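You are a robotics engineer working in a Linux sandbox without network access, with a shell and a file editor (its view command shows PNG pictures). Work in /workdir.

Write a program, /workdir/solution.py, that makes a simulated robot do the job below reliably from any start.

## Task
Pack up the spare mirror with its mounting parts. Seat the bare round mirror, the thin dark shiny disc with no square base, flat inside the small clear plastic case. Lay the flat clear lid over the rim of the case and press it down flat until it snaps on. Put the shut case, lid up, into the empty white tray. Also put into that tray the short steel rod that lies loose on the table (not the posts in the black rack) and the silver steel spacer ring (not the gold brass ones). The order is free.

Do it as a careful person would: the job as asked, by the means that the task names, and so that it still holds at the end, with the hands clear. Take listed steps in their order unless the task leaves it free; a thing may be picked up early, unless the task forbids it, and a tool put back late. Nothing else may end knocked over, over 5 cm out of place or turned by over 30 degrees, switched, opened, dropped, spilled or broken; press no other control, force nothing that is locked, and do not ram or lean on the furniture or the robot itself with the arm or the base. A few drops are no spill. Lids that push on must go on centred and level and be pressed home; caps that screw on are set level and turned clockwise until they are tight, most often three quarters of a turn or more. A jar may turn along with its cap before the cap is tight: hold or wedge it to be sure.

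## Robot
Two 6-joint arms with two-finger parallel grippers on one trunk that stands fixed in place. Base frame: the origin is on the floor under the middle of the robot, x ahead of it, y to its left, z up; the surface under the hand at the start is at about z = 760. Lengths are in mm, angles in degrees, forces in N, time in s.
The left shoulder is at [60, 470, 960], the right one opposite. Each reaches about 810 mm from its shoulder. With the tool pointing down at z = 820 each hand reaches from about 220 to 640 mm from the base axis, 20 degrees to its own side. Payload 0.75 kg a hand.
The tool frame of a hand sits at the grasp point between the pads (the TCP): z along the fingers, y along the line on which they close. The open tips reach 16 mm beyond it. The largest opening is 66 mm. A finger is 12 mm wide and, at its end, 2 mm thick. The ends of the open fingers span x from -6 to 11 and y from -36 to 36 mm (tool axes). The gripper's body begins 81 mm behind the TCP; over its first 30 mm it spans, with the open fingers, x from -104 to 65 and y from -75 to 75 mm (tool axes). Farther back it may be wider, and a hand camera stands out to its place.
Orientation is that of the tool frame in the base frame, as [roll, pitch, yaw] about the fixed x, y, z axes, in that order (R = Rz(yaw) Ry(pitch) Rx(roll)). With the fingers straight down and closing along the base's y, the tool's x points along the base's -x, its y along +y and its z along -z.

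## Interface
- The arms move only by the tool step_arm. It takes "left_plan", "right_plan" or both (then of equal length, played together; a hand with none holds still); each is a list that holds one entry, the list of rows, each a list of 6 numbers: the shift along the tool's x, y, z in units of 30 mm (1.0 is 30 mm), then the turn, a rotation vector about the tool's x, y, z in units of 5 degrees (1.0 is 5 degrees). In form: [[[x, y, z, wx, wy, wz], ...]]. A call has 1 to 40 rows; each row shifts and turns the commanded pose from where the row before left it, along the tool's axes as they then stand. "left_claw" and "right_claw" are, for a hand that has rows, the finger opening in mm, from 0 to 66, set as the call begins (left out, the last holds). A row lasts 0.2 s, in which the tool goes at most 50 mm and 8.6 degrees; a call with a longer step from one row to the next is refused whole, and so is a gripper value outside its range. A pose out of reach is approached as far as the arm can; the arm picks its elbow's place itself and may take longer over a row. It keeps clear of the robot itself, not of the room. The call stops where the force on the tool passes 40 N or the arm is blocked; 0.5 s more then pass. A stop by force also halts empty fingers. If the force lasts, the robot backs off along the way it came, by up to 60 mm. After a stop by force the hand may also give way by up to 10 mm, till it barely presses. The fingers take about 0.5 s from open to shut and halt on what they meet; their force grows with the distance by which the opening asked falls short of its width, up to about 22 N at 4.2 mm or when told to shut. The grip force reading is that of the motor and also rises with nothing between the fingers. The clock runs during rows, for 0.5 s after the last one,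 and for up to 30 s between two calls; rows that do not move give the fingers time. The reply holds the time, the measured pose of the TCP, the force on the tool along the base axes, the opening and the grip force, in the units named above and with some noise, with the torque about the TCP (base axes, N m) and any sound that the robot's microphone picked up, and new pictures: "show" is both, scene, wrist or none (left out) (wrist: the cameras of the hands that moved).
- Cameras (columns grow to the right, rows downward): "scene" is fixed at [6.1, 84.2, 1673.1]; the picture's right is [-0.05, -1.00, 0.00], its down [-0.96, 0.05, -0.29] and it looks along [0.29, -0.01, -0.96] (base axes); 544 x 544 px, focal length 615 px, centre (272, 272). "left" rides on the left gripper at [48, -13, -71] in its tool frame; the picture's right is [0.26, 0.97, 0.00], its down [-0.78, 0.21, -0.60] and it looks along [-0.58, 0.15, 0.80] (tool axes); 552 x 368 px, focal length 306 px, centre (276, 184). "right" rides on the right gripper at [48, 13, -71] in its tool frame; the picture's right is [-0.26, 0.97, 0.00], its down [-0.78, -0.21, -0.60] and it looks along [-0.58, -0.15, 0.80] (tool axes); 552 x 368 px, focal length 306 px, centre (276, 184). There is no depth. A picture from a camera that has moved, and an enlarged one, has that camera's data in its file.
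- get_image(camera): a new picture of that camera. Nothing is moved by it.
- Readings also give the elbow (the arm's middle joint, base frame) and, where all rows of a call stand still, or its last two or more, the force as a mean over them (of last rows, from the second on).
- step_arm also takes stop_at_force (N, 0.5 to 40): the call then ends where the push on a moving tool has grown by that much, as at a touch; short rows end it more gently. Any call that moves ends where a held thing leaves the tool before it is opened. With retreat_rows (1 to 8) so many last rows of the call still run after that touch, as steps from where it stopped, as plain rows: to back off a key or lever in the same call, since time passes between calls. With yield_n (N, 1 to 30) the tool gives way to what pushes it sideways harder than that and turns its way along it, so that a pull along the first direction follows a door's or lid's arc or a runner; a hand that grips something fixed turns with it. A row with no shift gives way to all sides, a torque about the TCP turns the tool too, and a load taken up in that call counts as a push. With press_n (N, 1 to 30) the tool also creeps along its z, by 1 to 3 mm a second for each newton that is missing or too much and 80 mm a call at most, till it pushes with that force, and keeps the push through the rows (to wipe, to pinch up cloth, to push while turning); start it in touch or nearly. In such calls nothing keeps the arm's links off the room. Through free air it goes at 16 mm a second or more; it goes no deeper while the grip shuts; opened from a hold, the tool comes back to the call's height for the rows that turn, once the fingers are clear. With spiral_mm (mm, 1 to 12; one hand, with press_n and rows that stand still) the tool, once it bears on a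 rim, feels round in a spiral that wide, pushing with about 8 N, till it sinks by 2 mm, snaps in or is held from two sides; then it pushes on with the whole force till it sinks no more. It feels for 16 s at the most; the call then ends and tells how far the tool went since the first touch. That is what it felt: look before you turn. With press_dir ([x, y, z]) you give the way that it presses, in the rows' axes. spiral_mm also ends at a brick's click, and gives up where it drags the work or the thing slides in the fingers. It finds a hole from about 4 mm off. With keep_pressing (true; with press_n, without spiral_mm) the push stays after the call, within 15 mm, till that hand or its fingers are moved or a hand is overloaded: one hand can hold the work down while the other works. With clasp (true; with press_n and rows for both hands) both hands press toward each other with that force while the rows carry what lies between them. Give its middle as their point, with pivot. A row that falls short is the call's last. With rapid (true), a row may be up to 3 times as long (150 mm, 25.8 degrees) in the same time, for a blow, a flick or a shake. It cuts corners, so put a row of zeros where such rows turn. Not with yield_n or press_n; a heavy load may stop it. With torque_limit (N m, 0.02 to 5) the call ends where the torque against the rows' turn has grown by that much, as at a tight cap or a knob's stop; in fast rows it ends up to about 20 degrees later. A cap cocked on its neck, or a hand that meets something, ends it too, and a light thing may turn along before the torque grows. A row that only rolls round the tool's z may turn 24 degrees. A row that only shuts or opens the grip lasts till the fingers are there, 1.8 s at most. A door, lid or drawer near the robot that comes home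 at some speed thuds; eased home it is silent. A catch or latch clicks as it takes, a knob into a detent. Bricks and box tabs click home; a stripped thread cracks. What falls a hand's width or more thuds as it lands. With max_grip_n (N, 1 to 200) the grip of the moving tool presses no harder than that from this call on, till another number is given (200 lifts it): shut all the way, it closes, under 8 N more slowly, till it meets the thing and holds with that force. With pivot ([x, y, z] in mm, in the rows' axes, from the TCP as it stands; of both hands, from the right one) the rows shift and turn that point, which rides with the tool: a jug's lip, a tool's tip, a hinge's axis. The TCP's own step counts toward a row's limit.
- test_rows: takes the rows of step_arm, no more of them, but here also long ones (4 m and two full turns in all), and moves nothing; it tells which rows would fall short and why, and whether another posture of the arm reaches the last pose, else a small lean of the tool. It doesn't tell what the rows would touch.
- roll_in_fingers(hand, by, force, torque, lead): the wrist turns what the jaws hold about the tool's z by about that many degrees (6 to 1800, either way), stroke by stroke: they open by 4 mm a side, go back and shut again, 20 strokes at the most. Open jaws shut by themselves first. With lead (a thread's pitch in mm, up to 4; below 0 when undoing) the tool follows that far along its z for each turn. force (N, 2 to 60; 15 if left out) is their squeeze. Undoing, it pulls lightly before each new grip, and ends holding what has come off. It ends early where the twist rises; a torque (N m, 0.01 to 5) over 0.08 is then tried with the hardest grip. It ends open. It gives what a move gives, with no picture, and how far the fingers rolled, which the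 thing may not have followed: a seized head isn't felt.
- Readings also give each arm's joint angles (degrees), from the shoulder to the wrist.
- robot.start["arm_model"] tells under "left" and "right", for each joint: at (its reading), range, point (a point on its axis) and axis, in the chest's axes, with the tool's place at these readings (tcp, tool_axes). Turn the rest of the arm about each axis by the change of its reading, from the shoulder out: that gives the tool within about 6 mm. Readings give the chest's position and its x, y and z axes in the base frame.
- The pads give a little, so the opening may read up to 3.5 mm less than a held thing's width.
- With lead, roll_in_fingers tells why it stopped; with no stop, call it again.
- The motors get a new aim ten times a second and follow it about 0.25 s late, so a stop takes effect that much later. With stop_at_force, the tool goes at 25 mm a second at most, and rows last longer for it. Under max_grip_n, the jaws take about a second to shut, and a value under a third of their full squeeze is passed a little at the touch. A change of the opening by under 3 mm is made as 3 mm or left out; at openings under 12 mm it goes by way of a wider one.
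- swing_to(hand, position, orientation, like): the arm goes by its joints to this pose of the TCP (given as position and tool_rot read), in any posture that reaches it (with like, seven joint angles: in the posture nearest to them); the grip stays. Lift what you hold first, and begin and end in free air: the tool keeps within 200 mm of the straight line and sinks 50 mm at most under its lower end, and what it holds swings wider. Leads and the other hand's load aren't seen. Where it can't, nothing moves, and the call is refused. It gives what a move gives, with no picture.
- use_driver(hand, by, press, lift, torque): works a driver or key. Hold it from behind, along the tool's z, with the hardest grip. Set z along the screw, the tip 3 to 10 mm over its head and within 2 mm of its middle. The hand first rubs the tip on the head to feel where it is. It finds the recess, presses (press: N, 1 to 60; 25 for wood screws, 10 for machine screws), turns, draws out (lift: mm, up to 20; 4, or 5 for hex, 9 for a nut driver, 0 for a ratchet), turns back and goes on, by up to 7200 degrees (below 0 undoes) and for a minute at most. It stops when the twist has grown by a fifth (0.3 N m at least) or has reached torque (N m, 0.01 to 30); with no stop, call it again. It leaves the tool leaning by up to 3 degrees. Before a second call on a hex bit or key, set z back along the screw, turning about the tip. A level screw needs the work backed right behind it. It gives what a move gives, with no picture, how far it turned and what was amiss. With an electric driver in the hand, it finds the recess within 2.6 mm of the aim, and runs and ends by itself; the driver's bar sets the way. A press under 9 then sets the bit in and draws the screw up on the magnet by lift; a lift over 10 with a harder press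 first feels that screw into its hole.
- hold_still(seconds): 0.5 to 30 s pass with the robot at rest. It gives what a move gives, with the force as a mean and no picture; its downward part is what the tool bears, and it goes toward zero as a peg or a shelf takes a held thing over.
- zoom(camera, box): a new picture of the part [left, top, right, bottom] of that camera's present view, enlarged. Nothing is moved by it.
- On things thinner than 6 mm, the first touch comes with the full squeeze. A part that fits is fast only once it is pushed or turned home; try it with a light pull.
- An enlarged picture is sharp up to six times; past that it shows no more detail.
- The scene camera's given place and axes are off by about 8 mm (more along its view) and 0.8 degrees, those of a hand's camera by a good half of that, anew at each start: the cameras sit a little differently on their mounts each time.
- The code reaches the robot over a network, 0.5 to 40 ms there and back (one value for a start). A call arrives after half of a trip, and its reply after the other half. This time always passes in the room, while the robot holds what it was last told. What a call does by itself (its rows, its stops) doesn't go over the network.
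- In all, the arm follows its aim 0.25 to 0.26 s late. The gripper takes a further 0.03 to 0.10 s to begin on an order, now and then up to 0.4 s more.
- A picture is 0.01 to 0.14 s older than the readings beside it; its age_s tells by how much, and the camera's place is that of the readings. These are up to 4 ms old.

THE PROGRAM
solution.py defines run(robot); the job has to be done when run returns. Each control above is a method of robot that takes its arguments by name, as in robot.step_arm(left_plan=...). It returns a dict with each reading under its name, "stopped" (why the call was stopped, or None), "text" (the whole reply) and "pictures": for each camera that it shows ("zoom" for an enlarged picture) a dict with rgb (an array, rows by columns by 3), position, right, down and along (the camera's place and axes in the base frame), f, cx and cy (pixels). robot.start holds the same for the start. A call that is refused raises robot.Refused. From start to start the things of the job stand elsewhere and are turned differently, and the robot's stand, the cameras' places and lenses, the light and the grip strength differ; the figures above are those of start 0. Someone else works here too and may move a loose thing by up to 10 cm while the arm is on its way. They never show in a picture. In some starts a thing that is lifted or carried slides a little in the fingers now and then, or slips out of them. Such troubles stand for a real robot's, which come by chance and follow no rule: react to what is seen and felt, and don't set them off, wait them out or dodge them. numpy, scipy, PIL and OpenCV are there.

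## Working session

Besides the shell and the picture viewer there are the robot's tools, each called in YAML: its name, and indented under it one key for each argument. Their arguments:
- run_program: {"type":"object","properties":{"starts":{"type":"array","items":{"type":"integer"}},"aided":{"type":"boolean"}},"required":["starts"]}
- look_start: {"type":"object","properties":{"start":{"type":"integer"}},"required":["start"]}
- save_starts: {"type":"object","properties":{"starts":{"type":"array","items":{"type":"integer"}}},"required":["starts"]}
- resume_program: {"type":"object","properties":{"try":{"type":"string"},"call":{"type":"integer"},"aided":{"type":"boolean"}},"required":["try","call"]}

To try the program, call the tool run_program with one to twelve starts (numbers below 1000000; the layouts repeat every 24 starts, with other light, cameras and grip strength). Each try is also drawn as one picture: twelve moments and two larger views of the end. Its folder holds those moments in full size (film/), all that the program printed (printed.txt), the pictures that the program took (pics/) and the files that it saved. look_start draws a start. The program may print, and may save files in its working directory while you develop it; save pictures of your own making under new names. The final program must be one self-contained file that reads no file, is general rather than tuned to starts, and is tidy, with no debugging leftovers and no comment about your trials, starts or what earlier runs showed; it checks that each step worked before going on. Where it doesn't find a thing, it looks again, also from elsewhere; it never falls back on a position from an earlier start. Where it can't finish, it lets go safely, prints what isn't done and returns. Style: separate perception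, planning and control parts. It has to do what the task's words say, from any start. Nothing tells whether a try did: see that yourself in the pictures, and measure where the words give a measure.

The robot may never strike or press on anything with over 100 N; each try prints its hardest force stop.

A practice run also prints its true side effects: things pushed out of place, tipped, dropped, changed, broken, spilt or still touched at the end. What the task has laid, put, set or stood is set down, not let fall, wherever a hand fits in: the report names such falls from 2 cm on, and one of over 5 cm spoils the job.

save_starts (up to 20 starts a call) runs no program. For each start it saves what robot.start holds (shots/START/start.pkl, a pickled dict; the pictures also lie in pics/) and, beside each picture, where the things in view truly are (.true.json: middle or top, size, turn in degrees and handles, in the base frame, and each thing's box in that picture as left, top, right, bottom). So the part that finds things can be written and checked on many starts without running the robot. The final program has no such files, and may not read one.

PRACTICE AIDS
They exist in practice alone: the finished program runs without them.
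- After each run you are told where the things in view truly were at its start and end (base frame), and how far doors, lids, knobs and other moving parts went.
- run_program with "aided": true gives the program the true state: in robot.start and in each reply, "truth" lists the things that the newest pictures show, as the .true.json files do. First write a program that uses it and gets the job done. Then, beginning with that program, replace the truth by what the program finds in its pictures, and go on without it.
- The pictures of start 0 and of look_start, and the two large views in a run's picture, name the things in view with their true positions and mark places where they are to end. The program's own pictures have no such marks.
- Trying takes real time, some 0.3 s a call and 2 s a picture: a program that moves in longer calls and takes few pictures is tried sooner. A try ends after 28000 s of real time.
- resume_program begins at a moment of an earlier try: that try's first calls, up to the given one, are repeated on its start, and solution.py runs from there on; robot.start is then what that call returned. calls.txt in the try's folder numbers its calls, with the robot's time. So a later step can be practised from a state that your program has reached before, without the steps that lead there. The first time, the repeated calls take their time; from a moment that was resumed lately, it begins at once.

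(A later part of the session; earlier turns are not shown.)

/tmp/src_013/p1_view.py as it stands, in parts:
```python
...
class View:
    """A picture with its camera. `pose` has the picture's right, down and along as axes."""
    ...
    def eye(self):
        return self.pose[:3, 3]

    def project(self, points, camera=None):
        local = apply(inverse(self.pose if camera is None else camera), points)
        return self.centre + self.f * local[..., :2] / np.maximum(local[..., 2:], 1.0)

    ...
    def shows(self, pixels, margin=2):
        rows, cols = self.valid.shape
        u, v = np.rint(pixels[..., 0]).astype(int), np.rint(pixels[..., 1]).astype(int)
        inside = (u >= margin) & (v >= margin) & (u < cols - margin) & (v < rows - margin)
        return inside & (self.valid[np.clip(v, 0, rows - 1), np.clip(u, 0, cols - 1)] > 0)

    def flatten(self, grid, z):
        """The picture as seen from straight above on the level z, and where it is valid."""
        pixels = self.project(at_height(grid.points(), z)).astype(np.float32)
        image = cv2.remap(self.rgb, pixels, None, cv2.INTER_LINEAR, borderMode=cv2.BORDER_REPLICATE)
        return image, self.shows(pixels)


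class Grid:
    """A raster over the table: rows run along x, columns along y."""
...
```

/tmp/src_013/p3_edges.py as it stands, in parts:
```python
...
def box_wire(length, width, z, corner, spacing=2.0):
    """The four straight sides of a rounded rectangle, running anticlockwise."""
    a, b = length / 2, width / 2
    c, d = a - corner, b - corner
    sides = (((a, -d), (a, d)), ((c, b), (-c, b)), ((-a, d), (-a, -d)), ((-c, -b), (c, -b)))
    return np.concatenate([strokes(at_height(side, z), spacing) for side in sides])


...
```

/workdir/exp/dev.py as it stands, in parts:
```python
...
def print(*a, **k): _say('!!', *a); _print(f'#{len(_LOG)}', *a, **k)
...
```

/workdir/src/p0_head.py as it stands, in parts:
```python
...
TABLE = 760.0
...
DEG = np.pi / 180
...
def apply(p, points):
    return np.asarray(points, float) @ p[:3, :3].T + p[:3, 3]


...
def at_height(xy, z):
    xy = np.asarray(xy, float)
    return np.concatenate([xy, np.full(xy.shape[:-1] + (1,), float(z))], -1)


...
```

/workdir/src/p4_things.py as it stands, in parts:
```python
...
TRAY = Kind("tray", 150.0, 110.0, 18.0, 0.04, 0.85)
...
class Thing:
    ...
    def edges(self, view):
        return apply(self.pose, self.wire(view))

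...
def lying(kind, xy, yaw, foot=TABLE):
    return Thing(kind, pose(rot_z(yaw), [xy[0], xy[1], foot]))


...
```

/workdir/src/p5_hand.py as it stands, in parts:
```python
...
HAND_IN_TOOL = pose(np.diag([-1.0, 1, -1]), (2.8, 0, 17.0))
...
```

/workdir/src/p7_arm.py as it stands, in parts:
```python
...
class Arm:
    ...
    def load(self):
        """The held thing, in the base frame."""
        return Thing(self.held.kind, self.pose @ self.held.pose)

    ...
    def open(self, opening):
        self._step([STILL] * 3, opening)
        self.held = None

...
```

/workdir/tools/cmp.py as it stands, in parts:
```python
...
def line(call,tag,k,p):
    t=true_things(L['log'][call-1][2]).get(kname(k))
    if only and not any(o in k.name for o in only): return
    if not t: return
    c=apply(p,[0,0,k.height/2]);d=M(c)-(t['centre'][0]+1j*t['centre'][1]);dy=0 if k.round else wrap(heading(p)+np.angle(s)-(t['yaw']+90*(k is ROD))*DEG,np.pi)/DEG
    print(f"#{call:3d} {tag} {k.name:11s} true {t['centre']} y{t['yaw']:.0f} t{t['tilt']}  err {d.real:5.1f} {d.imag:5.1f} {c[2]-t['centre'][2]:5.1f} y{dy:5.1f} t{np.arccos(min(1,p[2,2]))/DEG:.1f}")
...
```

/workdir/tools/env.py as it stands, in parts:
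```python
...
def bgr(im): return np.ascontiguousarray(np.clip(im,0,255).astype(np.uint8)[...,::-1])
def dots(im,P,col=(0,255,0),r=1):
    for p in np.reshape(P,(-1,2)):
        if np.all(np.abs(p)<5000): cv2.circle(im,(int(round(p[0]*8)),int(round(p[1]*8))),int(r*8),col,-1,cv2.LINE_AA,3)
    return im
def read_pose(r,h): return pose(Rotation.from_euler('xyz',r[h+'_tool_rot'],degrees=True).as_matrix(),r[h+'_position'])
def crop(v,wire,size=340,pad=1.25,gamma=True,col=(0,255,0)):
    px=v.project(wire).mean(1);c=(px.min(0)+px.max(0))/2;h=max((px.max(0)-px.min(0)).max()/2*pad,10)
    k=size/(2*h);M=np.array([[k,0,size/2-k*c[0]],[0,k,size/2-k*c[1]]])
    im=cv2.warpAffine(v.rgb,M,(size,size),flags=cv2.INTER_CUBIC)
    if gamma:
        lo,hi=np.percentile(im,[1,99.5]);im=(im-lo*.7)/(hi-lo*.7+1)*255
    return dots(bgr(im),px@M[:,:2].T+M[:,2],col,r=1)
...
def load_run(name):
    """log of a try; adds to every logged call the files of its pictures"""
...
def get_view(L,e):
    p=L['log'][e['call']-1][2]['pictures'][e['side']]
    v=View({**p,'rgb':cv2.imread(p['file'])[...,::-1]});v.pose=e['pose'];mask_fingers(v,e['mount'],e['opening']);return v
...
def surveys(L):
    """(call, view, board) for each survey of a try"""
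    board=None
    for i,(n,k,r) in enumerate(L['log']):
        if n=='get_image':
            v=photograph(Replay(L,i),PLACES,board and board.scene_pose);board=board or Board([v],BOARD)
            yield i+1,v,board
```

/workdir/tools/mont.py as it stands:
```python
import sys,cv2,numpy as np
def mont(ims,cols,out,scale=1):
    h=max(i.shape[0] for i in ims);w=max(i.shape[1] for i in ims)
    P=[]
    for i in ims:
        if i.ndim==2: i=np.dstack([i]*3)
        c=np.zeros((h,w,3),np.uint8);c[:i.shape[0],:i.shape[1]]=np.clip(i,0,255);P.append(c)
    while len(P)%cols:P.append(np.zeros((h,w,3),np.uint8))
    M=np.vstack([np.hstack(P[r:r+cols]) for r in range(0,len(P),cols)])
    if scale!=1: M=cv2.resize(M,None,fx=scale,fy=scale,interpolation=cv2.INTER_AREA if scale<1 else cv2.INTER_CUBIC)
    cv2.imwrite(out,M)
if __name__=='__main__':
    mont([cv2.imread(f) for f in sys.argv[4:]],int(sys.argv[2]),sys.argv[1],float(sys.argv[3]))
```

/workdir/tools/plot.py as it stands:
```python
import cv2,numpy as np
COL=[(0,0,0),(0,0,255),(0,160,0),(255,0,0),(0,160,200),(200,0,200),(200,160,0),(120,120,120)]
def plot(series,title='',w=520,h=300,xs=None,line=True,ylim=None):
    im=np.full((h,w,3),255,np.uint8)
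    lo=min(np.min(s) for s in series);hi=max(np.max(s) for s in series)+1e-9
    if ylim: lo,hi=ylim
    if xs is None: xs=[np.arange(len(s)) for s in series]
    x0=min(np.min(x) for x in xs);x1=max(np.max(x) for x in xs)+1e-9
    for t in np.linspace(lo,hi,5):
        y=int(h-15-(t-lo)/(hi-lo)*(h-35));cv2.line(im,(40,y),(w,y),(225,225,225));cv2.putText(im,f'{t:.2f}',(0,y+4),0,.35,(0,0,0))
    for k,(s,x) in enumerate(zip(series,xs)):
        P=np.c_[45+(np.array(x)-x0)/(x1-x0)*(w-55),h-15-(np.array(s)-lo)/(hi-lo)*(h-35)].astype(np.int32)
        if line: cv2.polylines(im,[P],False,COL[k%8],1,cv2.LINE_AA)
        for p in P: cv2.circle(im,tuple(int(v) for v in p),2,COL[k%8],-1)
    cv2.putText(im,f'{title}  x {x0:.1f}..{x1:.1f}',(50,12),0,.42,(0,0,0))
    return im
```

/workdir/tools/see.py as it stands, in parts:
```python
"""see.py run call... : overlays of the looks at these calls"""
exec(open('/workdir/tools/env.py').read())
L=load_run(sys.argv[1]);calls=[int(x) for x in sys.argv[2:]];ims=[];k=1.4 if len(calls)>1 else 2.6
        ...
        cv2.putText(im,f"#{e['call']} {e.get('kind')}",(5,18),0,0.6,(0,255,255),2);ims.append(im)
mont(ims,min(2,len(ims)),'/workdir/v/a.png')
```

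```bash
cd /workdir && for s in 116; do echo == $s; cat runs/029_start$s/trace.txt | cut -c1-170 | tail -62; done; echo == 108; sed -n '1,200p' runs/029_start108/trace.txt | grep -E "^#(9[0-9]|10[0-9]|11[0-9]|12[0-9]|13[0-9]) " | cut -c1-170
```

```text
== 116
#55 PLAN lid -> case right cost 0.9
#57   r sees lid: (358.1,-186.9,760.0 y90.2 t0.0) moved 0.3 s0.97 v1.00 hand (356.8,-208.6,808.8 y90.3 t0.8) 
#59   r sees lid: (357.8,-187.0,759.9 y90.3 t0.0) moved 0.2 s0.94 v1.00 hand (358.5,-193.4,769.2 y90.5 t0.1) 
#63   lowered 4>3.2/6N 2>2.1/6N 0>0.6/6N 0>0.5/4N off [-0.1  0.1  0.5  0.   0.  -0.1]
#64   grip w51.4
#66   held lid (7.1,-0.4,-3.7 y0.7 t0.7) w51.4 
#68   held lid (6.8,-0.1,-3.0 y0.4 t0.2) w51.4 
#68   r sees case: (258.8,-46.2,760.0 y179.4 t0.0) moved 0.2 s0.95 v0.41 hand (287.1,-108.4,801.9 y-1.5 t1.0) 
#71   is_just_there lid True
#71   is_gone mirror False
#71   through lid True (259.0,-46.6,760.0 y-179.9 t0.0) moved 0.5 s0.98
#74   lowered 4>4.4/5N 2>1.4/4N 0>-0.3/6N off [-0.5  0.3 -0.3  0.1 -0.1 -0.1]
#80   lowered 4>2.6/5N 0>0.5/6N off [-0.7  0.4  0.5  0.2  0.1 -0.1]
#81    {}  F [-1.0, -0.6, 8.3] p [255.0, -46.6, 800.2]
#82    {}  F [0.8, 1.9, 12.6] p [255.0, -46.7, 800.1]
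#83    {}  F [-1.3, -3.6, 12.9] p [255.0, -46.8, 799.9]
#84    {'heard': 'snap'}  F [-1.9, -4.8, 15.9] p [255.1, -47.3, 799.2]
#85    {}  F [-3.1, -9.8, -1.7] p [255.6, -45.6, 801.6]
#88   r sees case: (258.2,-46.8,760.0 y179.9 t0.0) moved 0.9 s0.93 v1.00 hand (241.0,-48.3,812.7 y-0.3 t0.2) 
#88 PLAN case -> tray left cost 3.3
#94   l sees case: (258.1,-46.7,760.0 y-180.0 t0.0) moved 0.2 s0.96 v1.00 hand (245.3,-46.7,799.5 y-0.0 t0.8) 
#96   l sees case: (258.3,-46.8,759.9 y-179.8 t0.0) moved 0.3 s0.95 v1.00 hand (258.0,-45.0,786.1 y-0.6 t0.2) 
#100   lowered 4>5.4/4N 4>1.5/3N 0>1.2/3N 0>0.3/-7N off [-0.9 -0.2  0.3 -0.   0.1 -0. ]
#101   grip w49.3
#103   held case (1.4,0.0,-7.1 y-180.0 t0.4) w49.3 
#105   held case (1.4,0.0,-7.1 y-180.0 t0.4) w49.3 
#105   l sees tray: (391.2,262.8,760.0 y55.3 t0.0) kept 0.0 s0.99 v1.00 hand (363.2,245.2,809.3 y-34.9 t1.8) 
#108   held case (1.4,-0.0,-7.1 y-180.0 t0.4) w49.3 
#108   is_gone tray False
#113   lowered 4>4.4/4N 2>1.7/5N 0>1.0/3N 0>-0.3/4N off [ 0.1 -0.  -0.3  0.1 -0.1 -0.3]
#116   l sees case: (375.3,240.6,763.8 y144.9 t0.0) moved 0.8 s0.95 v1.00 hand (361.4,249.6,811.4 y-34.9 t0.6) 
#116 PLAN spacer ring -> tray left cost 1.1
#118   l sees spacer ring: (293.7,9.8,760.0 y0.0 t0.0) moved 0.2 s0.99 v1.00 hand (296.0,11.8,798.9 y0.3 t0.9) 
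#120   l sees spacer ring: (293.5,9.8,759.9 y0.0 t0.0) moved 0.2 s1.00 v1.00 hand (292.7,10.3,773.0 y-0.3 t0.6) 
#122   lowered 4>4.1/4N 2>0.3/3N off [-0.2  1.1  0.3 -0.2 -0.  -0.1]
#123   grip w23.8
#125   held spacer ring (1.1,-0.0,-3.5 y-0.0 t0.1) w23.8 
#127   held spacer ring (1.1,0.0,-3.5 y0.0 t0.1) w23.8 
#127   l sees tray: (391.2,262.8,760.0 y55.3 t0.0) kept 0.0 s0.99 v1.00 hand (400.0,305.4,806.1 y-79.4 t1.4) 
#130   held spacer ring (1.1,0.0,-3.5 y0.0 t0.1) w23.8 
#130   is_gone tray False
#134   lowered 4>4.0/4N 2>2.3/3N 0>-0.7/5N off [-0.2 -1.1 -0.7 -0.1  0.2  0.1]
#137   l sees spacer ring: (400.0,303.8,763.8 y-79.6 t0.0) moved 0.5 s0.82 v1.00 hand (400.8,305.0,811.0 y-79.7 t0.5) 
#137 PLAN rod -> tray left cost 4.0
#139   l sees rod: (315.2,102.8,760.0 y148.1 t0.0) moved 0.1 s0.95 v1.00 hand (312.1,108.2,801.5 y-31.8 t0.9) 
#141   l sees rod: (315.1,102.9,759.9 y148.1 t0.0) moved 0.1 s0.97 v1.00 hand (314.9,102.1,777.7 y-31.9 t0.2) 
#143   lowered 4>2.2/5N 0>-0.4/4N off [ 0.5  0.2 -0.4  0.2  0.  -0.4]
#144   grip w11.4
#146   held rod (-1.5,-0.0,-2.5 y-180.0 t0.3) w11.4 
#148   held rod (-1.5,-0.0,-2.5 y-180.0 t0.3) w11.4 
#148   l sees tray: (391.2,262.8,760.0 y55.3 t0.0) kept 0.0 s0.99 v1.00 hand (386.3,215.6,803.8 y55.6 t0.4) 
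#151   held rod (-1.5,0.0,-2.5 y180.0 t0.3) w11.4 
#151   is_gone tray False
#156   lowered 4>5.6/4N 4>2.5/4N 2>1.7/4N 0>-0.2/4N off [-0.2  0.8 -0.2  0.1 -0.1 -0.2]
#159   l sees rod: (423.3,280.1,763.8 y-122.2 t0.0) moved 5.9 s1.00 v1.00 hand (428.3,273.4,810.2 y54.8 t0.3) 
#167   spot tray: (391.1,262.8,760.0 y55.3 t0.0) s1.00
#167   spot case: (375.0,241.0,763.8 y144.9 t0.0) s1.00
#167   spot lid: (374.8,241.5,784.1 y-35.2 t0.0) s1.00
#167   spot rod: (425.5,281.3,763.8 y-123.7 t0.0) s1.00
#167   spot spacer ring: (400.0,304.0,763.8 y-79.6 t0.0) s0.94
#167   spot mirror: (376.3,241.4,767.8 y-124.8 t0.0) s1.00
#167 !! the job is done
== 108
#93   lowered 4>3.1/5N 3>3.3/5N 2>1.5/6N 0>-0.8/6N off [-0.5 -0.6 -0.8 -0.  -0.1 -0.2]
#94   grip w49.2
#96   held case (1.0,-0.0,-4.1 y0.0 t0.2) w49.2 
#98   held case (1.0,-0.0,-4.1 y0.0 t0.2) w49.2 
#98   l sees tray: NO hand (216.1,264.3,811.8 y5.2 t2.6) 
#100   held case (1.0,-0.0,-4.1 y0.0 t0.2) w49.6 
#100   l sees tray: NO hand (232.2,242.8,798.4 y4.6 t2.0) 
#103   held case (1.0,0.0,-4.1 y0.0 t0.2) w49.6 
#103   l sees tray: NO hand (212.1,235.8,806.4 y2.9 t1.6) 
#103 !! the tray is not where it was
#105   held case (1.0,0.0,-4.1 y0.0 t0.2) w50.0 
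#112   lowered 4>3.5/7N 3>3.5/5N 2>2.2/8N 0>1.2/6N 0>1.3/6N 0>-0.2/-4N off [ 0.8 -1.  -0.2 -0.4 -0.2 -0. ]
#125   spot tray: NO
#125   spot case: (297.1,59.0,760.0 y0.9 t0.0) s0.91
#125   spot lid: (296.7,58.8,780.3 y0.7 t0.0) s1.00
#125   spot rod: (419.1,208.2,760.0 y82.7 t0.0) s1.00
#125   spot spacer ring: (324.3,124.2,760.0 y0.0 t0.0) s1.00
#125   spot mirror: (297.8,59.5,764.0 y-89.0 t0.0) s1.00
#127   spot tray: (255.6,348.0,760.1 y4.8 t0.0) s0.88
#127 PLAN case -> tray left cost 10.9
#129   l sees case: (297.0,59.2,760.0 y0.8 t0.0) moved 0.3 s0.94 v1.00 hand (282.2,59.7,801.4 y0.6 t0.7) 
#131   l sees case: (297.1,59.1,760.0 y0.9 t0.0) moved 0.2 s0.91 v0.97 hand (295.9,59.6,785.2 y0.8 t0.5) 
#134   lowered 4>4.5/6N 2>2.1/5N 0>-0.5/4N off [-0.2 -1.1 -0.5  0.1 -0.2 -0.1]
#135   grip w49.2
#137   held case (0.5,0.0,-6.0 y0.0 t0.2) w49.2 
#139   held case (0.5,0.0,-6.0 y0.0 t0.2) w49.2 
#139   l sees tray: NO hand (392.8,317.8,807.9 y-84.8 t1.2) 
```

```bash
cd /workdir && grep -E "tray" runs/029_start108/trace.txt | cut -c1-170; cat tools/see.py; cat > /tmp/v1.py <<'EOF'
exec(open('/workdir/tools/env.py').read())
L=load_run('029_start108'); ims=[]
for c,v,b in surveys(L):
    e=[e for e in L['spots'] if e['kind']=='tray' and e['call']>=c][0]
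    t=Thing(TRAY,e['thing']) if e['ok'] else lying(TRAY,(270,349),5*DEG)
    ims.append(crop(v,t.edges(v),size=500,pad=1.4,gamma=False)); print(c,e['ok'])
for e in L['views']:
    if e['call'] in (98,100,127):
        w=get_view(L,e); t=Thing(TRAY,e['before']) if 'before' in e else Thing(TRAY,[s for s in L['spots'] if s['kind']=='tray' and s['call']==127][0]['thing'])
        ims.append(cv2.resize(dots(bgr(w.rgb),w.project(t.edges(w)).mean(1)),(500,333)))
mont(ims,3,'/workdir/v/a.png')
EOF
python3 /tmp/v1.py
```

```text
#10   spot tray: NO
#14   spot tray: (256.6,348.0,760.1 y4.8 t0.0) s1.00
#83 PLAN case -> tray left cost 10.9
#98   l sees tray: NO hand (216.1,264.3,811.8 y5.2 t2.6) 
#100   l sees tray: NO hand (232.2,242.8,798.4 y4.6 t2.0) 
#103   l sees tray: NO hand (212.1,235.8,806.4 y2.9 t1.6) 
#103 !! the tray is not where it was
#125   spot tray: NO
#127   spot tray: (255.6,348.0,760.1 y4.8 t0.0) s0.88
#127 PLAN case -> tray left cost 10.9
#139   l sees tray: NO hand (392.8,317.8,807.9 y-84.8 t1.2) 
#141   l sees tray: NO hand (320.8,480.5,807.0 y-85.5 t1.2) 
#143   l sees tray: (262.2,347.0,760.1 y4.9 t0.0) moved 6.7 s0.95 v0.28 hand (265.7,454.3,807.8 y-85.3 t0.4) 
#146   is_gone tray False
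#153 PLAN spacer ring -> tray left cost 7.8
#167   l sees tray: (267.5,347.3,760.1 y4.9 t0.0) moved 5.3 s0.80 v0.28 hand (227.8,215.1,805.6 y-10.0 t0.7) 
#170   is_gone tray False
#196 PLAN rod -> tray left cost 12.9
#211   l sees tray: (267.5,347.3,760.1 y4.9 t0.0) kept 0.0 s0.80 v0.28 hand (246.2,258.0,807.6 y4.9 t1.5) 
#214   is_gone tray False
#232   spot tray: (270.9,349.9,760.1 y4.8 t0.0) s0.86
"""see.py run call... : overlays of the looks at these calls"""
exec(open('/workdir/tools/env.py').read())
L=load_run(sys.argv[1]);calls=[int(x) for x in sys.argv[2:]];ims=[];k=1.4 if len(calls)>1 else 2.6
for e in L['views']:
    if e['call'] in calls:
        v=get_view(L,e);im=bgr(cv2.resize(v.rgb,None,fx=k,fy=k,interpolation=cv2.INTER_CUBIC))
        def draw(t,col): dots(im,(v.project(apply(t.pose,t.wire(v))).mean(1)+.5)*k-.5,col,1.1)
        if 'kind' in e: draw(Thing(KN[e['kind']],e['thing']),(0,255,0) if e['ok'] else (0,0,255))
        if e.get('load'): draw(Thing(KN[e['load'][0]],e['load'][1]),(255,0,255))
        cv2.putText(im,f"#{e['call']} {e.get('kind')}",(5,18),0,0.6,(0,255,255),2);ims.append(im)
mont(ims,min(2,len(ims)),'/workdir/v/a.png')
3 False
117 False
224 True
```

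View /workdir/v/a.png

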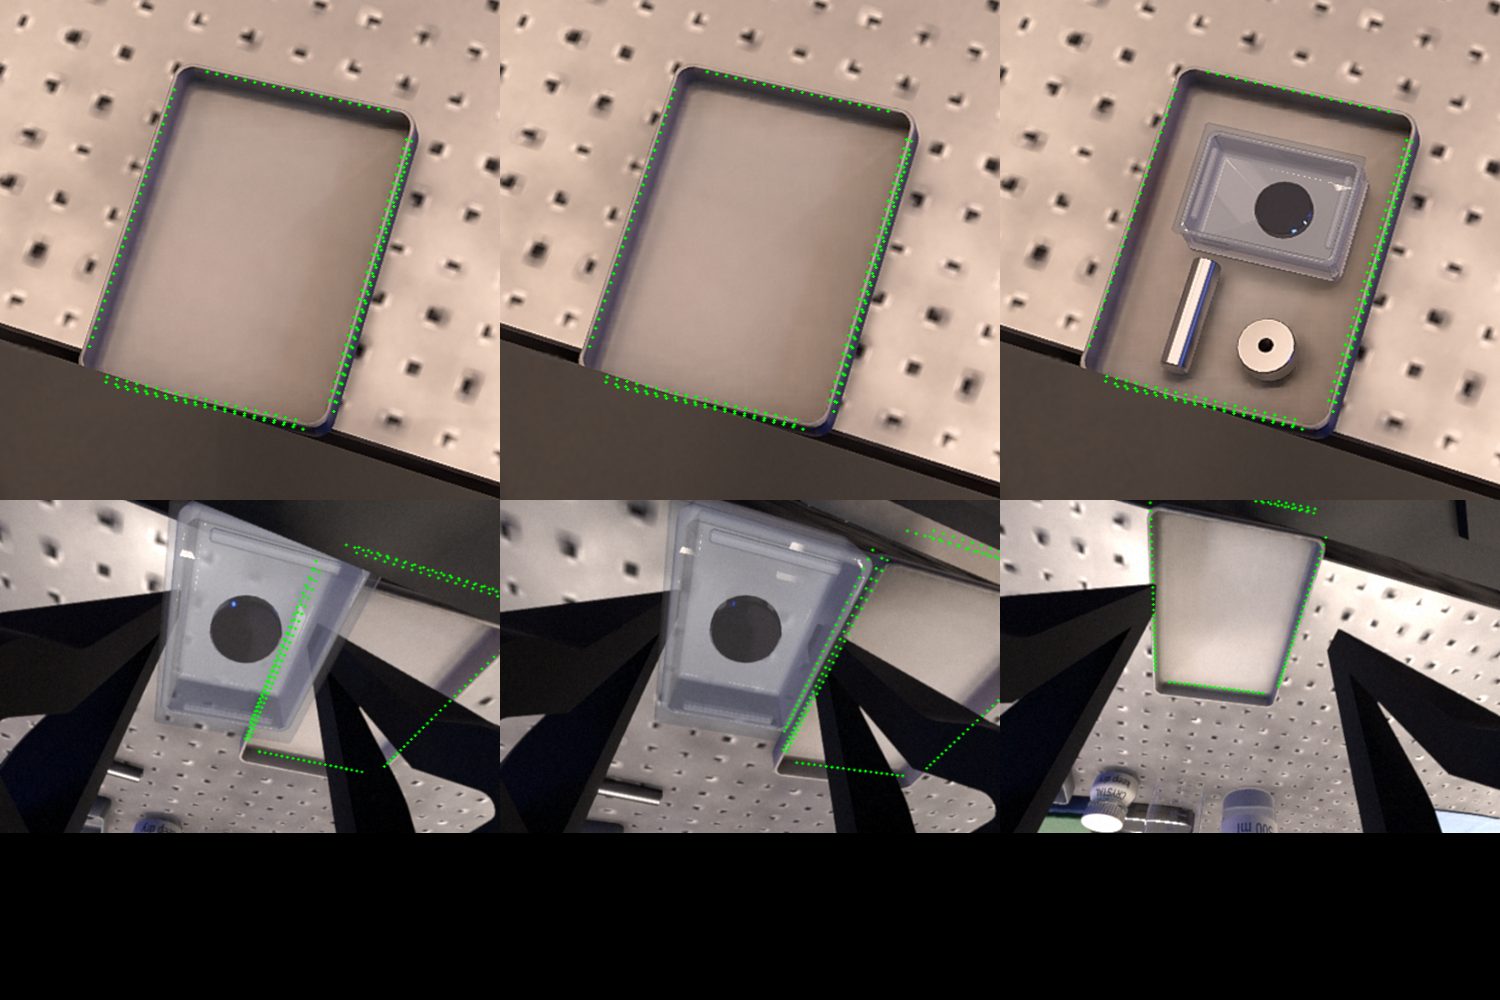

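```bash
cd /workdir && cat src/p1_view.py src/p2_board.py; cat > /tmp/v2.py <<'EOF'
exec(open('/workdir/tools/env.py').read())
import os
for d in sorted(glob.glob('/workdir/runs/02[59]*')):
    L=load_run(os.path.basename(d))
    for c,v,b in surveys(L):
        ys=np.array([-200,0,200,350.]); out=[]
        for y in ys:
            xs=np.arange(120,260.); px=v.project(at_height(np.c_[xs,0*xs+y],TABLE)); ok=v.shows(px)
            g=np.array([v.rgb[int(p[1]),int(p[0])].mean() if o else np.nan for p,o in zip(px,ok)])
            out.append(int(xs[np.argmax(g>0.6*np.nanmedian(g[-40:]))]))
        tr=[e for e in L['spots'] if e['kind']=='tray'][0]
        print(os.path.basename(d),'eye',v.eye.round(),'front',round(b.front),'bright from',out,'tray',tr['ok'], [e['kind'] for e in L['spots'] if not e['ok'] and e['call']==tr['call']]); break
EOF
python3 /tmp/v2.py
```

```text
# --------------------------------------------------------------------------------------
# Perception: pictures and the hole grid of the table
# --------------------------------------------------------------------------------------

class View:
    """A picture with its camera. `pose` has the picture's right, down and along as axes."""

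    def __init__(self, picture):
        axes = np.column_stack([picture["right"], picture["down"], picture["along"]])
        self.pose = pose(Rotation.from_matrix(axes).as_matrix(), picture["position"])
        self.f = float(picture["f"])
        self.centre = np.array([picture["cx"], picture["cy"]]) - 0.5
        self.rgb = np.asarray(picture["rgb"], np.float32)
        self.tone = np.log(self.rgb + 25)
        self.valid = np.ones(self.rgb.shape[:2], np.uint8)

    @property
    def eye(self):
        return self.pose[:3, 3]

    def project(self, points, camera=None):
        local = apply(inverse(self.pose if camera is None else camera), points)
        return self.centre + self.f * local[..., :2] / np.maximum(local[..., 2:], 1.0)

    def on_plane(self, pixels, z, camera=None):
        camera = self.pose if camera is None else camera
        rays = at_height((np.asarray(pixels, float) - self.centre) / self.f, 1) @ camera[:3, :3].T
        return camera[:2, 3] + rays[..., :2] * (z - camera[2, 3]) / np.minimum(rays[..., 2:], -1e-3)

    def pixels_per_mm(self, point):
        return self.f / np.maximum((np.asarray(point) - self.eye) @ self.pose[:3, 2], 1.0)

    def shows(self, pixels, margin=2):
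        rows, cols = self.valid.shape
        u, v = np.rint(pixels[..., 0]).astype(int), np.rint(pixels[..., 1]).astype(int)
        inside = (u >= margin) & (v >= margin) & (u < cols - margin) & (v < rows - margin)
        return inside & (self.valid[np.clip(v, 0, rows - 1), np.clip(u, 0, cols - 1)] > 0)

    def flatten(self, grid, z):
        """The picture as seen from straight above on the level z, and where it is valid."""
        pixels = self.project(at_height(grid.points(), z)).astype(np.float32)
        image = cv2.remap(self.rgb, pixels, None, cv2.INTER_LINEAR, borderMode=cv2.BORDER_REPLICATE)
        return image, self.shows(pixels)


class Grid:
    """A raster over the table: rows run along x, columns along y."""

    def __init__(self, low, high, step):
        self.low, self.step = np.array(low, float), step
        self.shape = tuple(np.ceil((np.array(high) - self.low) / step).astype(int))

    def points(self):
        return self.place(np.moveaxis(np.indices(self.shape), 0, -1))

    def place(self, index):
        return self.low + self.step * np.asarray(index, float)

    def index(self, xy):
        return (np.asarray(xy, float) - self.low) / self.step


def blur(image, sigma):
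    return cv2.GaussianBlur(image, (0, 0), sigma)


def disc(radius):
    size = 2 * int(round(radius)) + 1
    return cv2.getStructuringElement(cv2.MORPH_ELLIPSE, (size, size))


def find_holes(view, grid):
    """Pixels and looks (small patches) of the tapped holes that a view shows on the grid."""
    image, valid = view.flatten(grid, TABLE)
    grey = blur(np.log(image[..., :2].mean(2) + 8), 0.7 / grid.step)
    bright = cv2.morphologyEx(grey, cv2.MORPH_CLOSE, disc(7 / grid.step))
    depth = bright - grey
    smooth = blur(depth, 1.5 / grid.step)
    reach = int(round(6 / grid.step))
    usable = cv2.erode(valid.astype(np.uint8), disc(reach + 1), borderValue=0) > 0
    peaks = (smooth == cv2.dilate(smooth, disc(9 / grid.step))) & (smooth > 0.18)
    offsets = np.moveaxis(np.indices((2 * reach + 1,) * 2), 0, -1) - reach
    places = []
    for i, j in np.argwhere(peaks & usable & (bright > np.log(40))):
        patch = depth[i - reach:i + reach + 1, j - reach:j + reach + 1]
        weight = np.maximum(patch - 0.55 * smooth[i, j], 0)
        middle = np.tensordot(weight, offsets, 2) / weight.sum()
        area = np.count_nonzero(weight) * grid.step ** 2
        if area < 85 and np.abs(middle).max() * grid.step < 2:
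            places.append(grid.place(middle + (i, j)))
    places = np.reshape(places, (-1, 2))
    around = Grid((-4.5, -4.5), (4.6, 4.6), 1.5).points().reshape(-1, 2)
    looks = ndimage.map_coordinates(depth, grid.index(places[:, None] + around).T, order=1).T
    return view.project(at_height(places, TABLE)), looks / (looks.mean(1, keepdims=True) + 0.15)


def photograph(robot, places, camera=None):
    """A scene view that is pieced together from enlargements over these places of the table."""
    whole = robot.get_image(camera="scene")["pictures"]["scene"]
    view = View(whole)
    view.pose = view.pose if camera is None else camera
    rows, cols = view.valid.shape
    points = at_height(places, TABLE + 10)
    side = int(min(rows, cols, TILE * np.median(view.pixels_per_mm(points))))
    scale = cols / side
    rgb = cv2.resize(view.rgb, None, fx=scale, fy=scale, interpolation=cv2.INTER_CUBIC)
    centre = scale * np.array([whole["cx"], whole["cy"]])
    pixels = view.project(points)
    pixels = pixels[view.shows(pixels, 4)]
    corners = np.stack(np.meshgrid(np.linspace(0, cols - side, 40), np.linspace(0, rows - side, 40)),
                       -1).reshape(-1, 2).astype(int)
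    while len(pixels):
        spare = side / 2 - 2 - np.abs(pixels - corners[:, None] - side / 2).max(2)
        outermost = np.linalg.norm(pixels - pixels.mean(0), axis=1).argmax()
        gain = ((spare >= 0) * (1 + 0.01 * np.sqrt(np.abs(spare)))).sum(1)
        best = (gain * (spare[:, outermost] >= 0)).argmax()
        left, top = (int(x) for x in corners[best])
        tile = robot.zoom(camera="scene", box=[left, top, left + side, top + side])["pictures"]["zoom"]
        ratio = scale * whole["f"] / tile["f"]
        shift = centre - 0.5 - ratio * (np.array([tile["cx"], tile["cy"]]) - 0.5)
        matrix, size = np.column_stack([ratio * np.eye(2), shift]), rgb.shape[1::-1]
        inner = np.pad(np.ones(np.subtract(tile["rgb"].shape[:2], 10), np.float32), 5)
        share = blur(cv2.warpAffine(inner, matrix, size), 1.5)[..., None]
        rgb += share * (cv2.warpAffine(np.float32(tile["rgb"]), matrix, size, flags=cv2.INTER_CUBIC,
                                       borderMode=cv2.BORDER_REPLICATE) - rgb)
        pixels = pixels[(spare[best] < 0) & (np.arange(len(pixels)) != outermost)]
    sharp = View({**whole, "rgb": np.clip(rgb, 0, 255), "f": scale * whole["f"],
                  "cx": centre[0], "cy": centre[1]})
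    sharp.pose = view.pose
    return sharp


def gauss_newton(residuals, start, steps, rounds=3):
    """Least squares with numeric derivatives. Returns the solution and its covariance."""
    x = np.array(start, float)
    for _ in range(rounds):
        r = residuals(x)
        jac = np.column_stack([(residuals(x + d) - r) / d.sum() for d in np.diag(steps)])
        cov = np.linalg.inv(jac.T @ jac)
        x -= cov @ (jac.T @ r)
    return x, cov


TWIST_STEPS = np.r_[[1e-2] * 3, [1e-4] * 3]


class Board:
    """The table's hole grid, mapped by the scene camera; it locates the hand cameras."""

    def __init__(self, views, grid):
        """Maps the holes, and corrects the given views, which all share one camera."""
        found = [find_holes(view, grid) for view in views]
        seen = np.vstack([view.on_plane(pixels, TABLE) for view, (pixels, _) in zip(views, found)])
        looks = np.vstack([look for _, look in found])
        if len(seen) < 40:
            raise Trouble("the scene camera does not show the table's holes")
        links = seen[cKDTree(seen).query_pairs(1.1 * HOLE_PITCH, output_type="ndarray")]
        links = (links[:, 0] - links[:, 1]) @ [1, 1j]
        turn = np.angle((links[np.abs(links) > 0.9 * HOLE_PITCH] ** 4).sum()) / 4
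        self.axes, self.origin = HOLE_PITCH * rot_z(turn)[:2, :2], np.zeros(2)
        self.holes, self.no_look = {}, np.full(looks.shape[1], np.nan)
        middle = np.median(seen, 0)
        self.origin = self._phase(seen[np.linalg.norm(seen - middle, axis=1) < 90])
        first, pixels = views[0], views[0].project(at_height(seen, TABLE))
        camera, good, _ = self._fit(first, pixels, first.pose, middle, (90, 160, 260, 700, 700))
        drift = (first.on_plane(pixels[good], TABLE, camera) - seen[good]).mean(0)
        shift = 0.3 * drift + 0.7 * (camera[:2, 3] - first.eye[:2])
        self.origin = self.origin - shift
        self.scene_pose = nudged(camera, np.r_[-shift, 0, 0, 0, 0])
        places = first.on_plane(pixels[good], TABLE, self.scene_pose)
        for view in views:
            view.pose = self.scene_pose
        groups = {}
        for node, place, look in zip(self._nodes(places), places, looks[good]):
            groups.setdefault(tuple(node), []).append([*place, *look])
        self.holes = {node: np.mean(group, 0) for node, group in groups.items()}
        self.front = np.percentile(places[:, 0], 2) - HOLE_PITCH / 2  # the table's near edge

    def _lattice(self, places):
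        return (places - self.origin) @ self.axes / HOLE_PITCH ** 2

    def _nodes(self, places):
        return np.rint(self._lattice(places)).astype(int)

    def _phase(self, places):
        """The common offset of these places from the grid."""
        turns = np.exp(2j * np.pi * self._lattice(places)).sum(0)
        return self.axes @ (np.angle(turns) / (2 * np.pi))

    def _mapped(self, places):
        """Place and look of the hole nearest to each place; the look is NaN if unmapped."""
        return np.array([self.holes[node] if node in self.holes
                         else np.r_[self.origin + self.axes @ node, self.no_look]
                         for node in map(tuple, self._nodes(places))])

    def _fit(self, view, pixels, camera, seed, radii):
        """Fits the camera to the holes, growing outward from the seed."""
        start, good, spread = camera, np.zeros(len(pixels), bool), np.full(6, np.inf)
        prior = np.r_[[8.0] * 3, [4 * DEG] * 3]
        twist = np.zeros(6)
        for k, radius in enumerate(radii):
            places = view.on_plane(pixels, TABLE, camera)
            mapped = self._mapped(places)
            miss = np.linalg.norm(places - mapped[:, :2], axis=1)
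            last = k >= len(radii) - 2
            good = (np.linalg.norm(places - seed, axis=1) < radius) & (miss < (3 if last else 6))
            if good.sum() < 3:
                break
            slant = np.linalg.norm(at_height(places, TABLE) - camera[:3, 3], axis=1)
            sigma = np.hypot(np.where(np.isnan(mapped[:, 2]), 0.9, 0.25),
                             0.3 * slant ** 2 / (view.f * (camera[2, 3] - TABLE)))
            sigma = np.hypot(sigma, miss * (0.6 if last else 0.3))[good, None]

            def residuals(x):
                seen = view.on_plane(pixels[good], TABLE, nudged(start, x))
                return np.r_[((seen - mapped[good, :2]) / sigma).ravel(), x / prior]

            twist, cov = gauss_newton(residuals, twist, TWIST_STEPS, 2)
            camera, spread = nudged(start, twist), np.sqrt(np.diag(cov))
        return camera, good, spread

    def locate(self, view, doubt):
        """Corrects a hand view's pose, whose place is good to about `doubt`. True on success."""
        ahead = view.pose[:2, 2] / np.linalg.norm(view.pose[:2, 2])
        height = view.eye[2] - TABLE
        middle, half = view.eye[:2] + 0.9 * height * ahead, 60 + 1.1 * height
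        pixels, looks = find_holes(view, Grid(middle - half, middle + half, 0.75))
        if len(pixels) < 8:
            return False
        seen = view.on_plane(pixels, TABLE)
        fits = []
        for forward, side in ((0.4, 0), (0.9, 0), (0.3, -0.5), (0.3, 0.5)):
            spot = view.eye[:2] + height * (forward * ahead + side * ahead[::-1] * (-1, 1))
            near = seen[np.argsort(np.linalg.norm(seen - spot, axis=1))[:9]]
            camera = nudged(view.pose, np.r_[-self._phase(near), 0, 0, 0, 0])
            fits.append(self._fit(view, pixels, camera, near.mean(0), (50, 80, 120, 200, 400)))
            if fits[-1][1].mean() > 0.75:
                break
        camera, good, _ = max(fits, key=lambda fit: fit[1].sum())
        if good.sum() < max(8, 0.4 * len(good)):
            return False
        camera = self._right_cell(view, pixels[good], looks[good], camera, doubt)
        camera, good, spread = self._fit(view, pixels, camera, middle, (400, 400, 400))
        twist = twist_between(view.pose, camera)
        if (good.sum() < 8 or spread[3:].max() > 0.6 * DEG or np.linalg.norm(twist[3:]) > 12 * DEG
                or np.linalg.norm(twist[:3]) > 4 * doubt):
            return False
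        view.pose = camera
        return True

    def _right_cell(self, view, pixels, looks, camera, doubt):
        """Of the poses that differ by whole pitches, the one whose holes look as mapped."""
        places = view.on_plane(pixels, TABLE, camera)
        best, best_score = camera, -np.inf
        for cell in itertools.product((-2, -1, 0, 1, 2), repeat=2):
            shift = self.axes @ cell
            mapped = self._mapped(places + shift)[:, 2:]
            known = ~np.isnan(mapped[:, 0])
            score = -0.5 * np.sum((camera[:2, 3] + shift - view.eye[:2]) ** 2) / doubt ** 2
            if known.sum() >= 8:
                a, b = (x[known] - x[known].mean(0) for x in (mapped, looks))
                likeness = np.corrcoef(a.ravel(), b.ravel())[0, 1]
                score += min(known.sum(), 40) * max(likeness, 0) ** 2
            if score > best_score:
                best, best_score = nudged(camera, np.r_[shift, 0, 0, 0, 0]), score
        return best

    def open_share(self, places):
        """The share of these places at which the scene camera saw bare table."""
        places = places[places[:, 0] > self.front]
        return np.sum(~np.isnan(self._mapped(places)[:, 2])) / len(places) if len(places) else 0.0
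025_start100 eye [  86.  240. 1675.] front 197 bright from [208, 204, 201, 199] tray True []
025_start101 eye [ 195.  226. 1654.] front 209 bright from [206, 211, 210, 244] tray True []
025_start102 eye [ 488.  146. 1636.] front 195 bright from [184, 197, 196, 168] tray True []
025_start103 eye [  18.  150. 2007.] front 182 bright from [189, 187, 184, 183] tray True []
025_start104 eye [ -48.  110. 1641.] front 206 bright from [207, 209, 210, 212] tray True ['mirror']
025_start105 eye [ 130.  276. 1690.] front 203 bright from [205, 205, 211, 205] tray True []
025_start106 eye [  -6.   19. 1700.] front 204 bright from [206, 205, 205, 205] tray True []
025_start107 eye [  89.  274. 1682.] front 207 bright from [211, 210, 208, 208] tray True []
025_start96 eye [  19.  263. 1681.] front 211 bright from [220, 217, 214, 212] tray True []
025_start97 eye [ 113.  314. 1621.] front 186 bright from [188, 189, 190, 192] tray True []
025_start98 eye [  68.   75. 1711.] front 207 bright from [208, 211, 214, 216] tray True []
025_start99 eye [ -52.  -60. 2023.] front 201 bright from [206, 205, 204, 202] tray True []
029_start108 eye [  -0.   62. 1636.] front 205 bright from [206, 206, 206, 200] tray False ['tray', 'mirror']
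029_start109 eye [   1.   56. 1652.] front 195 bright from [197, 197, 197, 196] tray True []
029_start110 eye [ 209.  140. 1702.] front 204 bright from [208, 207, 205, 205] tray True []
029_start111 eye [   5.  175. 1661.] front 204 bright from [206, 208, 210, 211] tray True []
029_start112 eye [  94.  341. 1626.] front 184 bright from [188, 186, 185, 120] tray True []
029_start113 eye [ 173.  328. 1639.] front 212 bright from [214, 213, 213, 213] tray True []
029_start114 eye [ 325.  201. 1680.] front 195 bright from [198, 197, 196, 197] tray True []
029_start115 eye [ 311.  193. 1702.] front 190 bright from [191, 120, 191, 191] tray True []
029_start116 eye [ 113.  123. 1671.] front 204 bright from [209, 208, 206, 205] tray True []
029_start117 eye [ -29. -111. 1622.] front 194 bright from [196, 195, 196, 196] tray True []
029_start118 eye [ 364.  130. 1730.] front 196 bright from [201, 200, 198, 198] tray True []
029_start119 eye [ 191.  -31. 1616.] front 203 bright from [209, 207, 206, 204] tray True []/tmp/v2.py:10: RuntimeWarning: All-NaN slice encountered
  out.append(int(xs[np.argmax(g>0.6*np.nanmedian(g[-40:]))]))
```

```bash
cd /workdir && cat > /tmp/v3.py <<'EOF'
exec(open('/workdir/tools/env.py').read())
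L=load_run('029_start108'); ims=[]
c,v,b=next(surveys(L))
views=[v]
for e in L['views']:
    if e['call'] in (14,98,100,103,127,211): views.append(get_view(L,e))
for w in views:
    g=Grid((120,230),(330,470),0.5); im,ok=w.flatten(g,TABLE+18); im=bgr((im/255)**0.6*255*ok[...,None].clip(0.5,1))
    for x in range(140,240,20): cv2.line(im,(0,int((x-120)*2)),(25,int((x-120)*2)),(0,255,255),1); cv2.putText(im,str(x),(28,int((x-120)*2)+4),0,0.4,(0,255,255),1)
    cv2.putText(im,str(w.eye.round()),(150,20),0,0.6,(0,255,255),2); ims.append(im)
mont(ims,3,'/workdir/v/a.png')
EOF
python3 /tmp/v3.py
```

```text
(no output)
```

View /workdir/v/a.png

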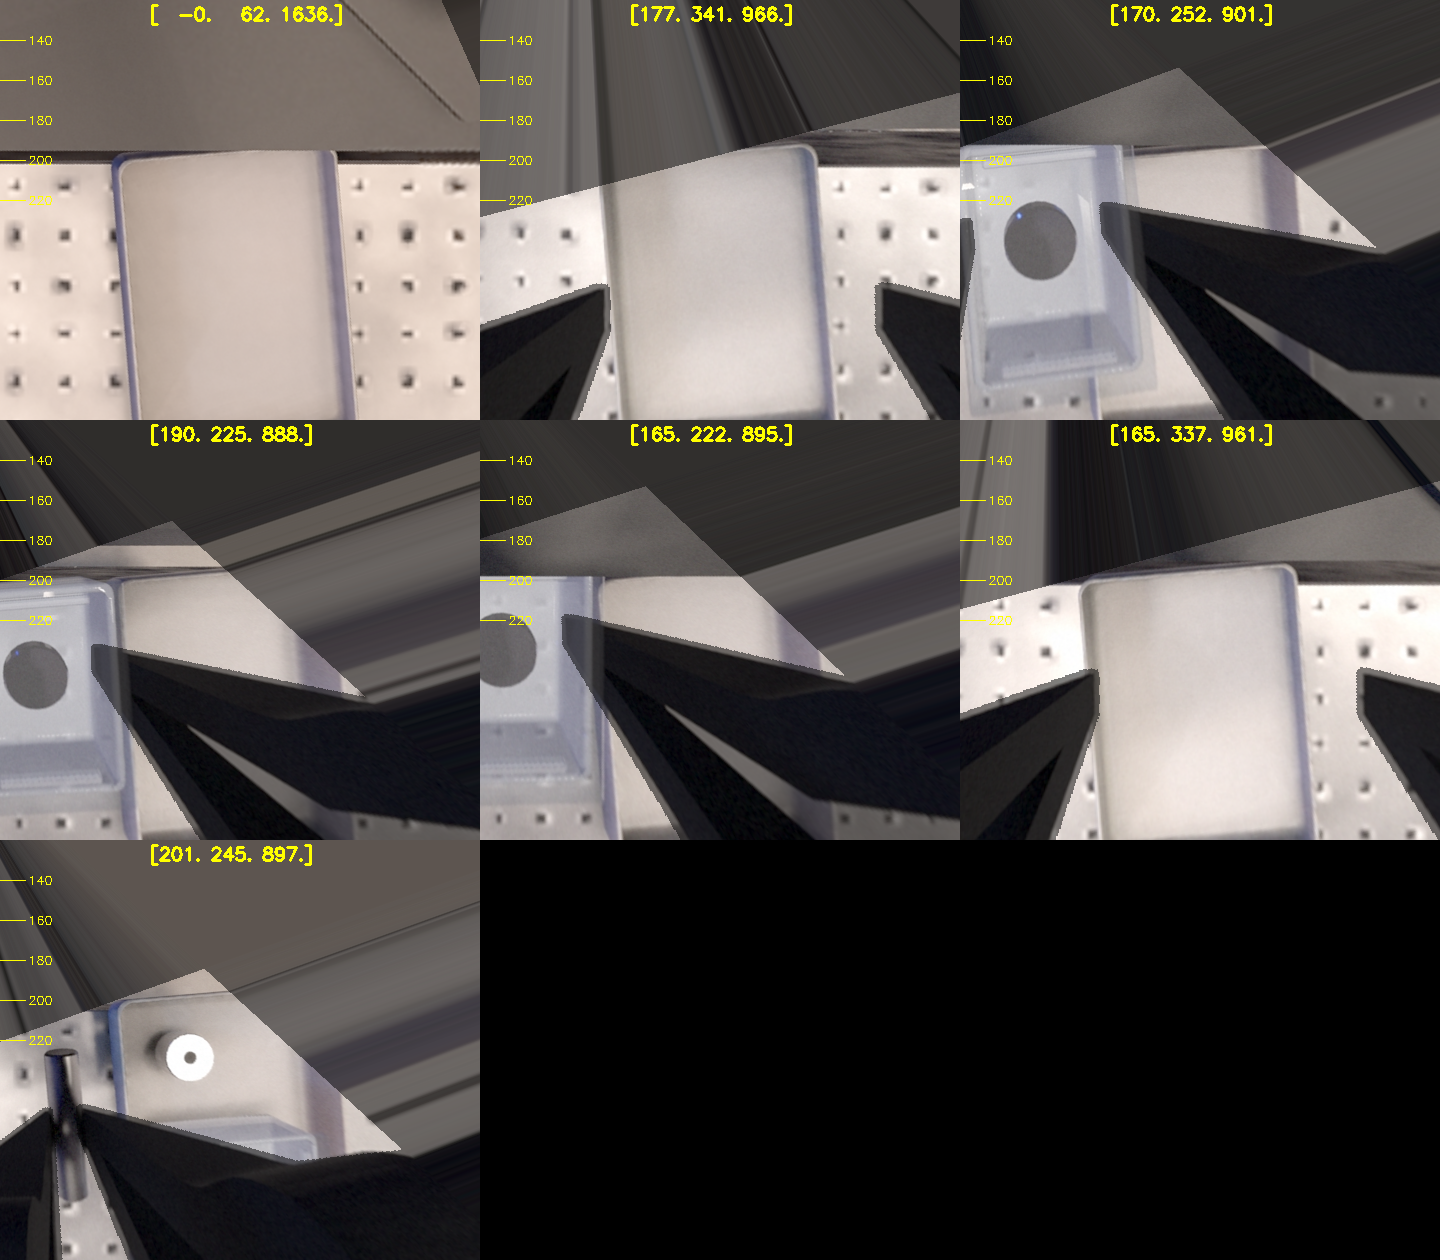

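```bash
cd /workdir && cat > /tmp/v4.py <<'EOF'
exec(open('/workdir/tools/env.py').read())
ims=[]
for n in (0,3,6,10,13,18):
    st=pickle.load(open(f'/workdir/shots/{n}/start.pkl','rb')); v=View(st['pictures']['scene'])
    for side in ('right',):
        H=read_pose(st,side)@HAND_IN_TOOL
        w=apply(H,box_wire(169,150,98,0.5,8)+(19.5,0,0))
        ims.append(crop(v,w,size=460,pad=1.5,gamma=True))
mont(ims,3,'/workdir/v/a.png')
for e in json.load(open('/workdir/shots/0/pics/000_scene.true.json'))['things']:
    if 'centre' in e and e['foot_top_z'][1]>820: print(e['name'],e['centre'],e['size'],e['foot_top_z'])
EOF
python3 /tmp/v4.py; ls runs/029_start116/film | head -20
```

```text
lid [535.0, 385.0, 943.0] [36.0, 36.0, 16.0] [935.0, 951.0]
long optical post [510.0, -20.0, 803.0] [13.0, 13.0, 75.0] [766.0, 841.0]
deionised water bottle [535.0, 385.0, 854.0] [74.0, 74.0, 188.0] [760.0, 948.0]
lab beaker [535.0, 290.0, 807.0] [75.0, 71.0, 95.0] [760.0, 855.0]
00_0s.png
01_19s.png
02_38s.png
03_60s.png
04_77s.png
05_96s.png
06_122s.png
07_146s.png
08_174s.png
09_206s.png
10_245s.png
11_263s.png
```

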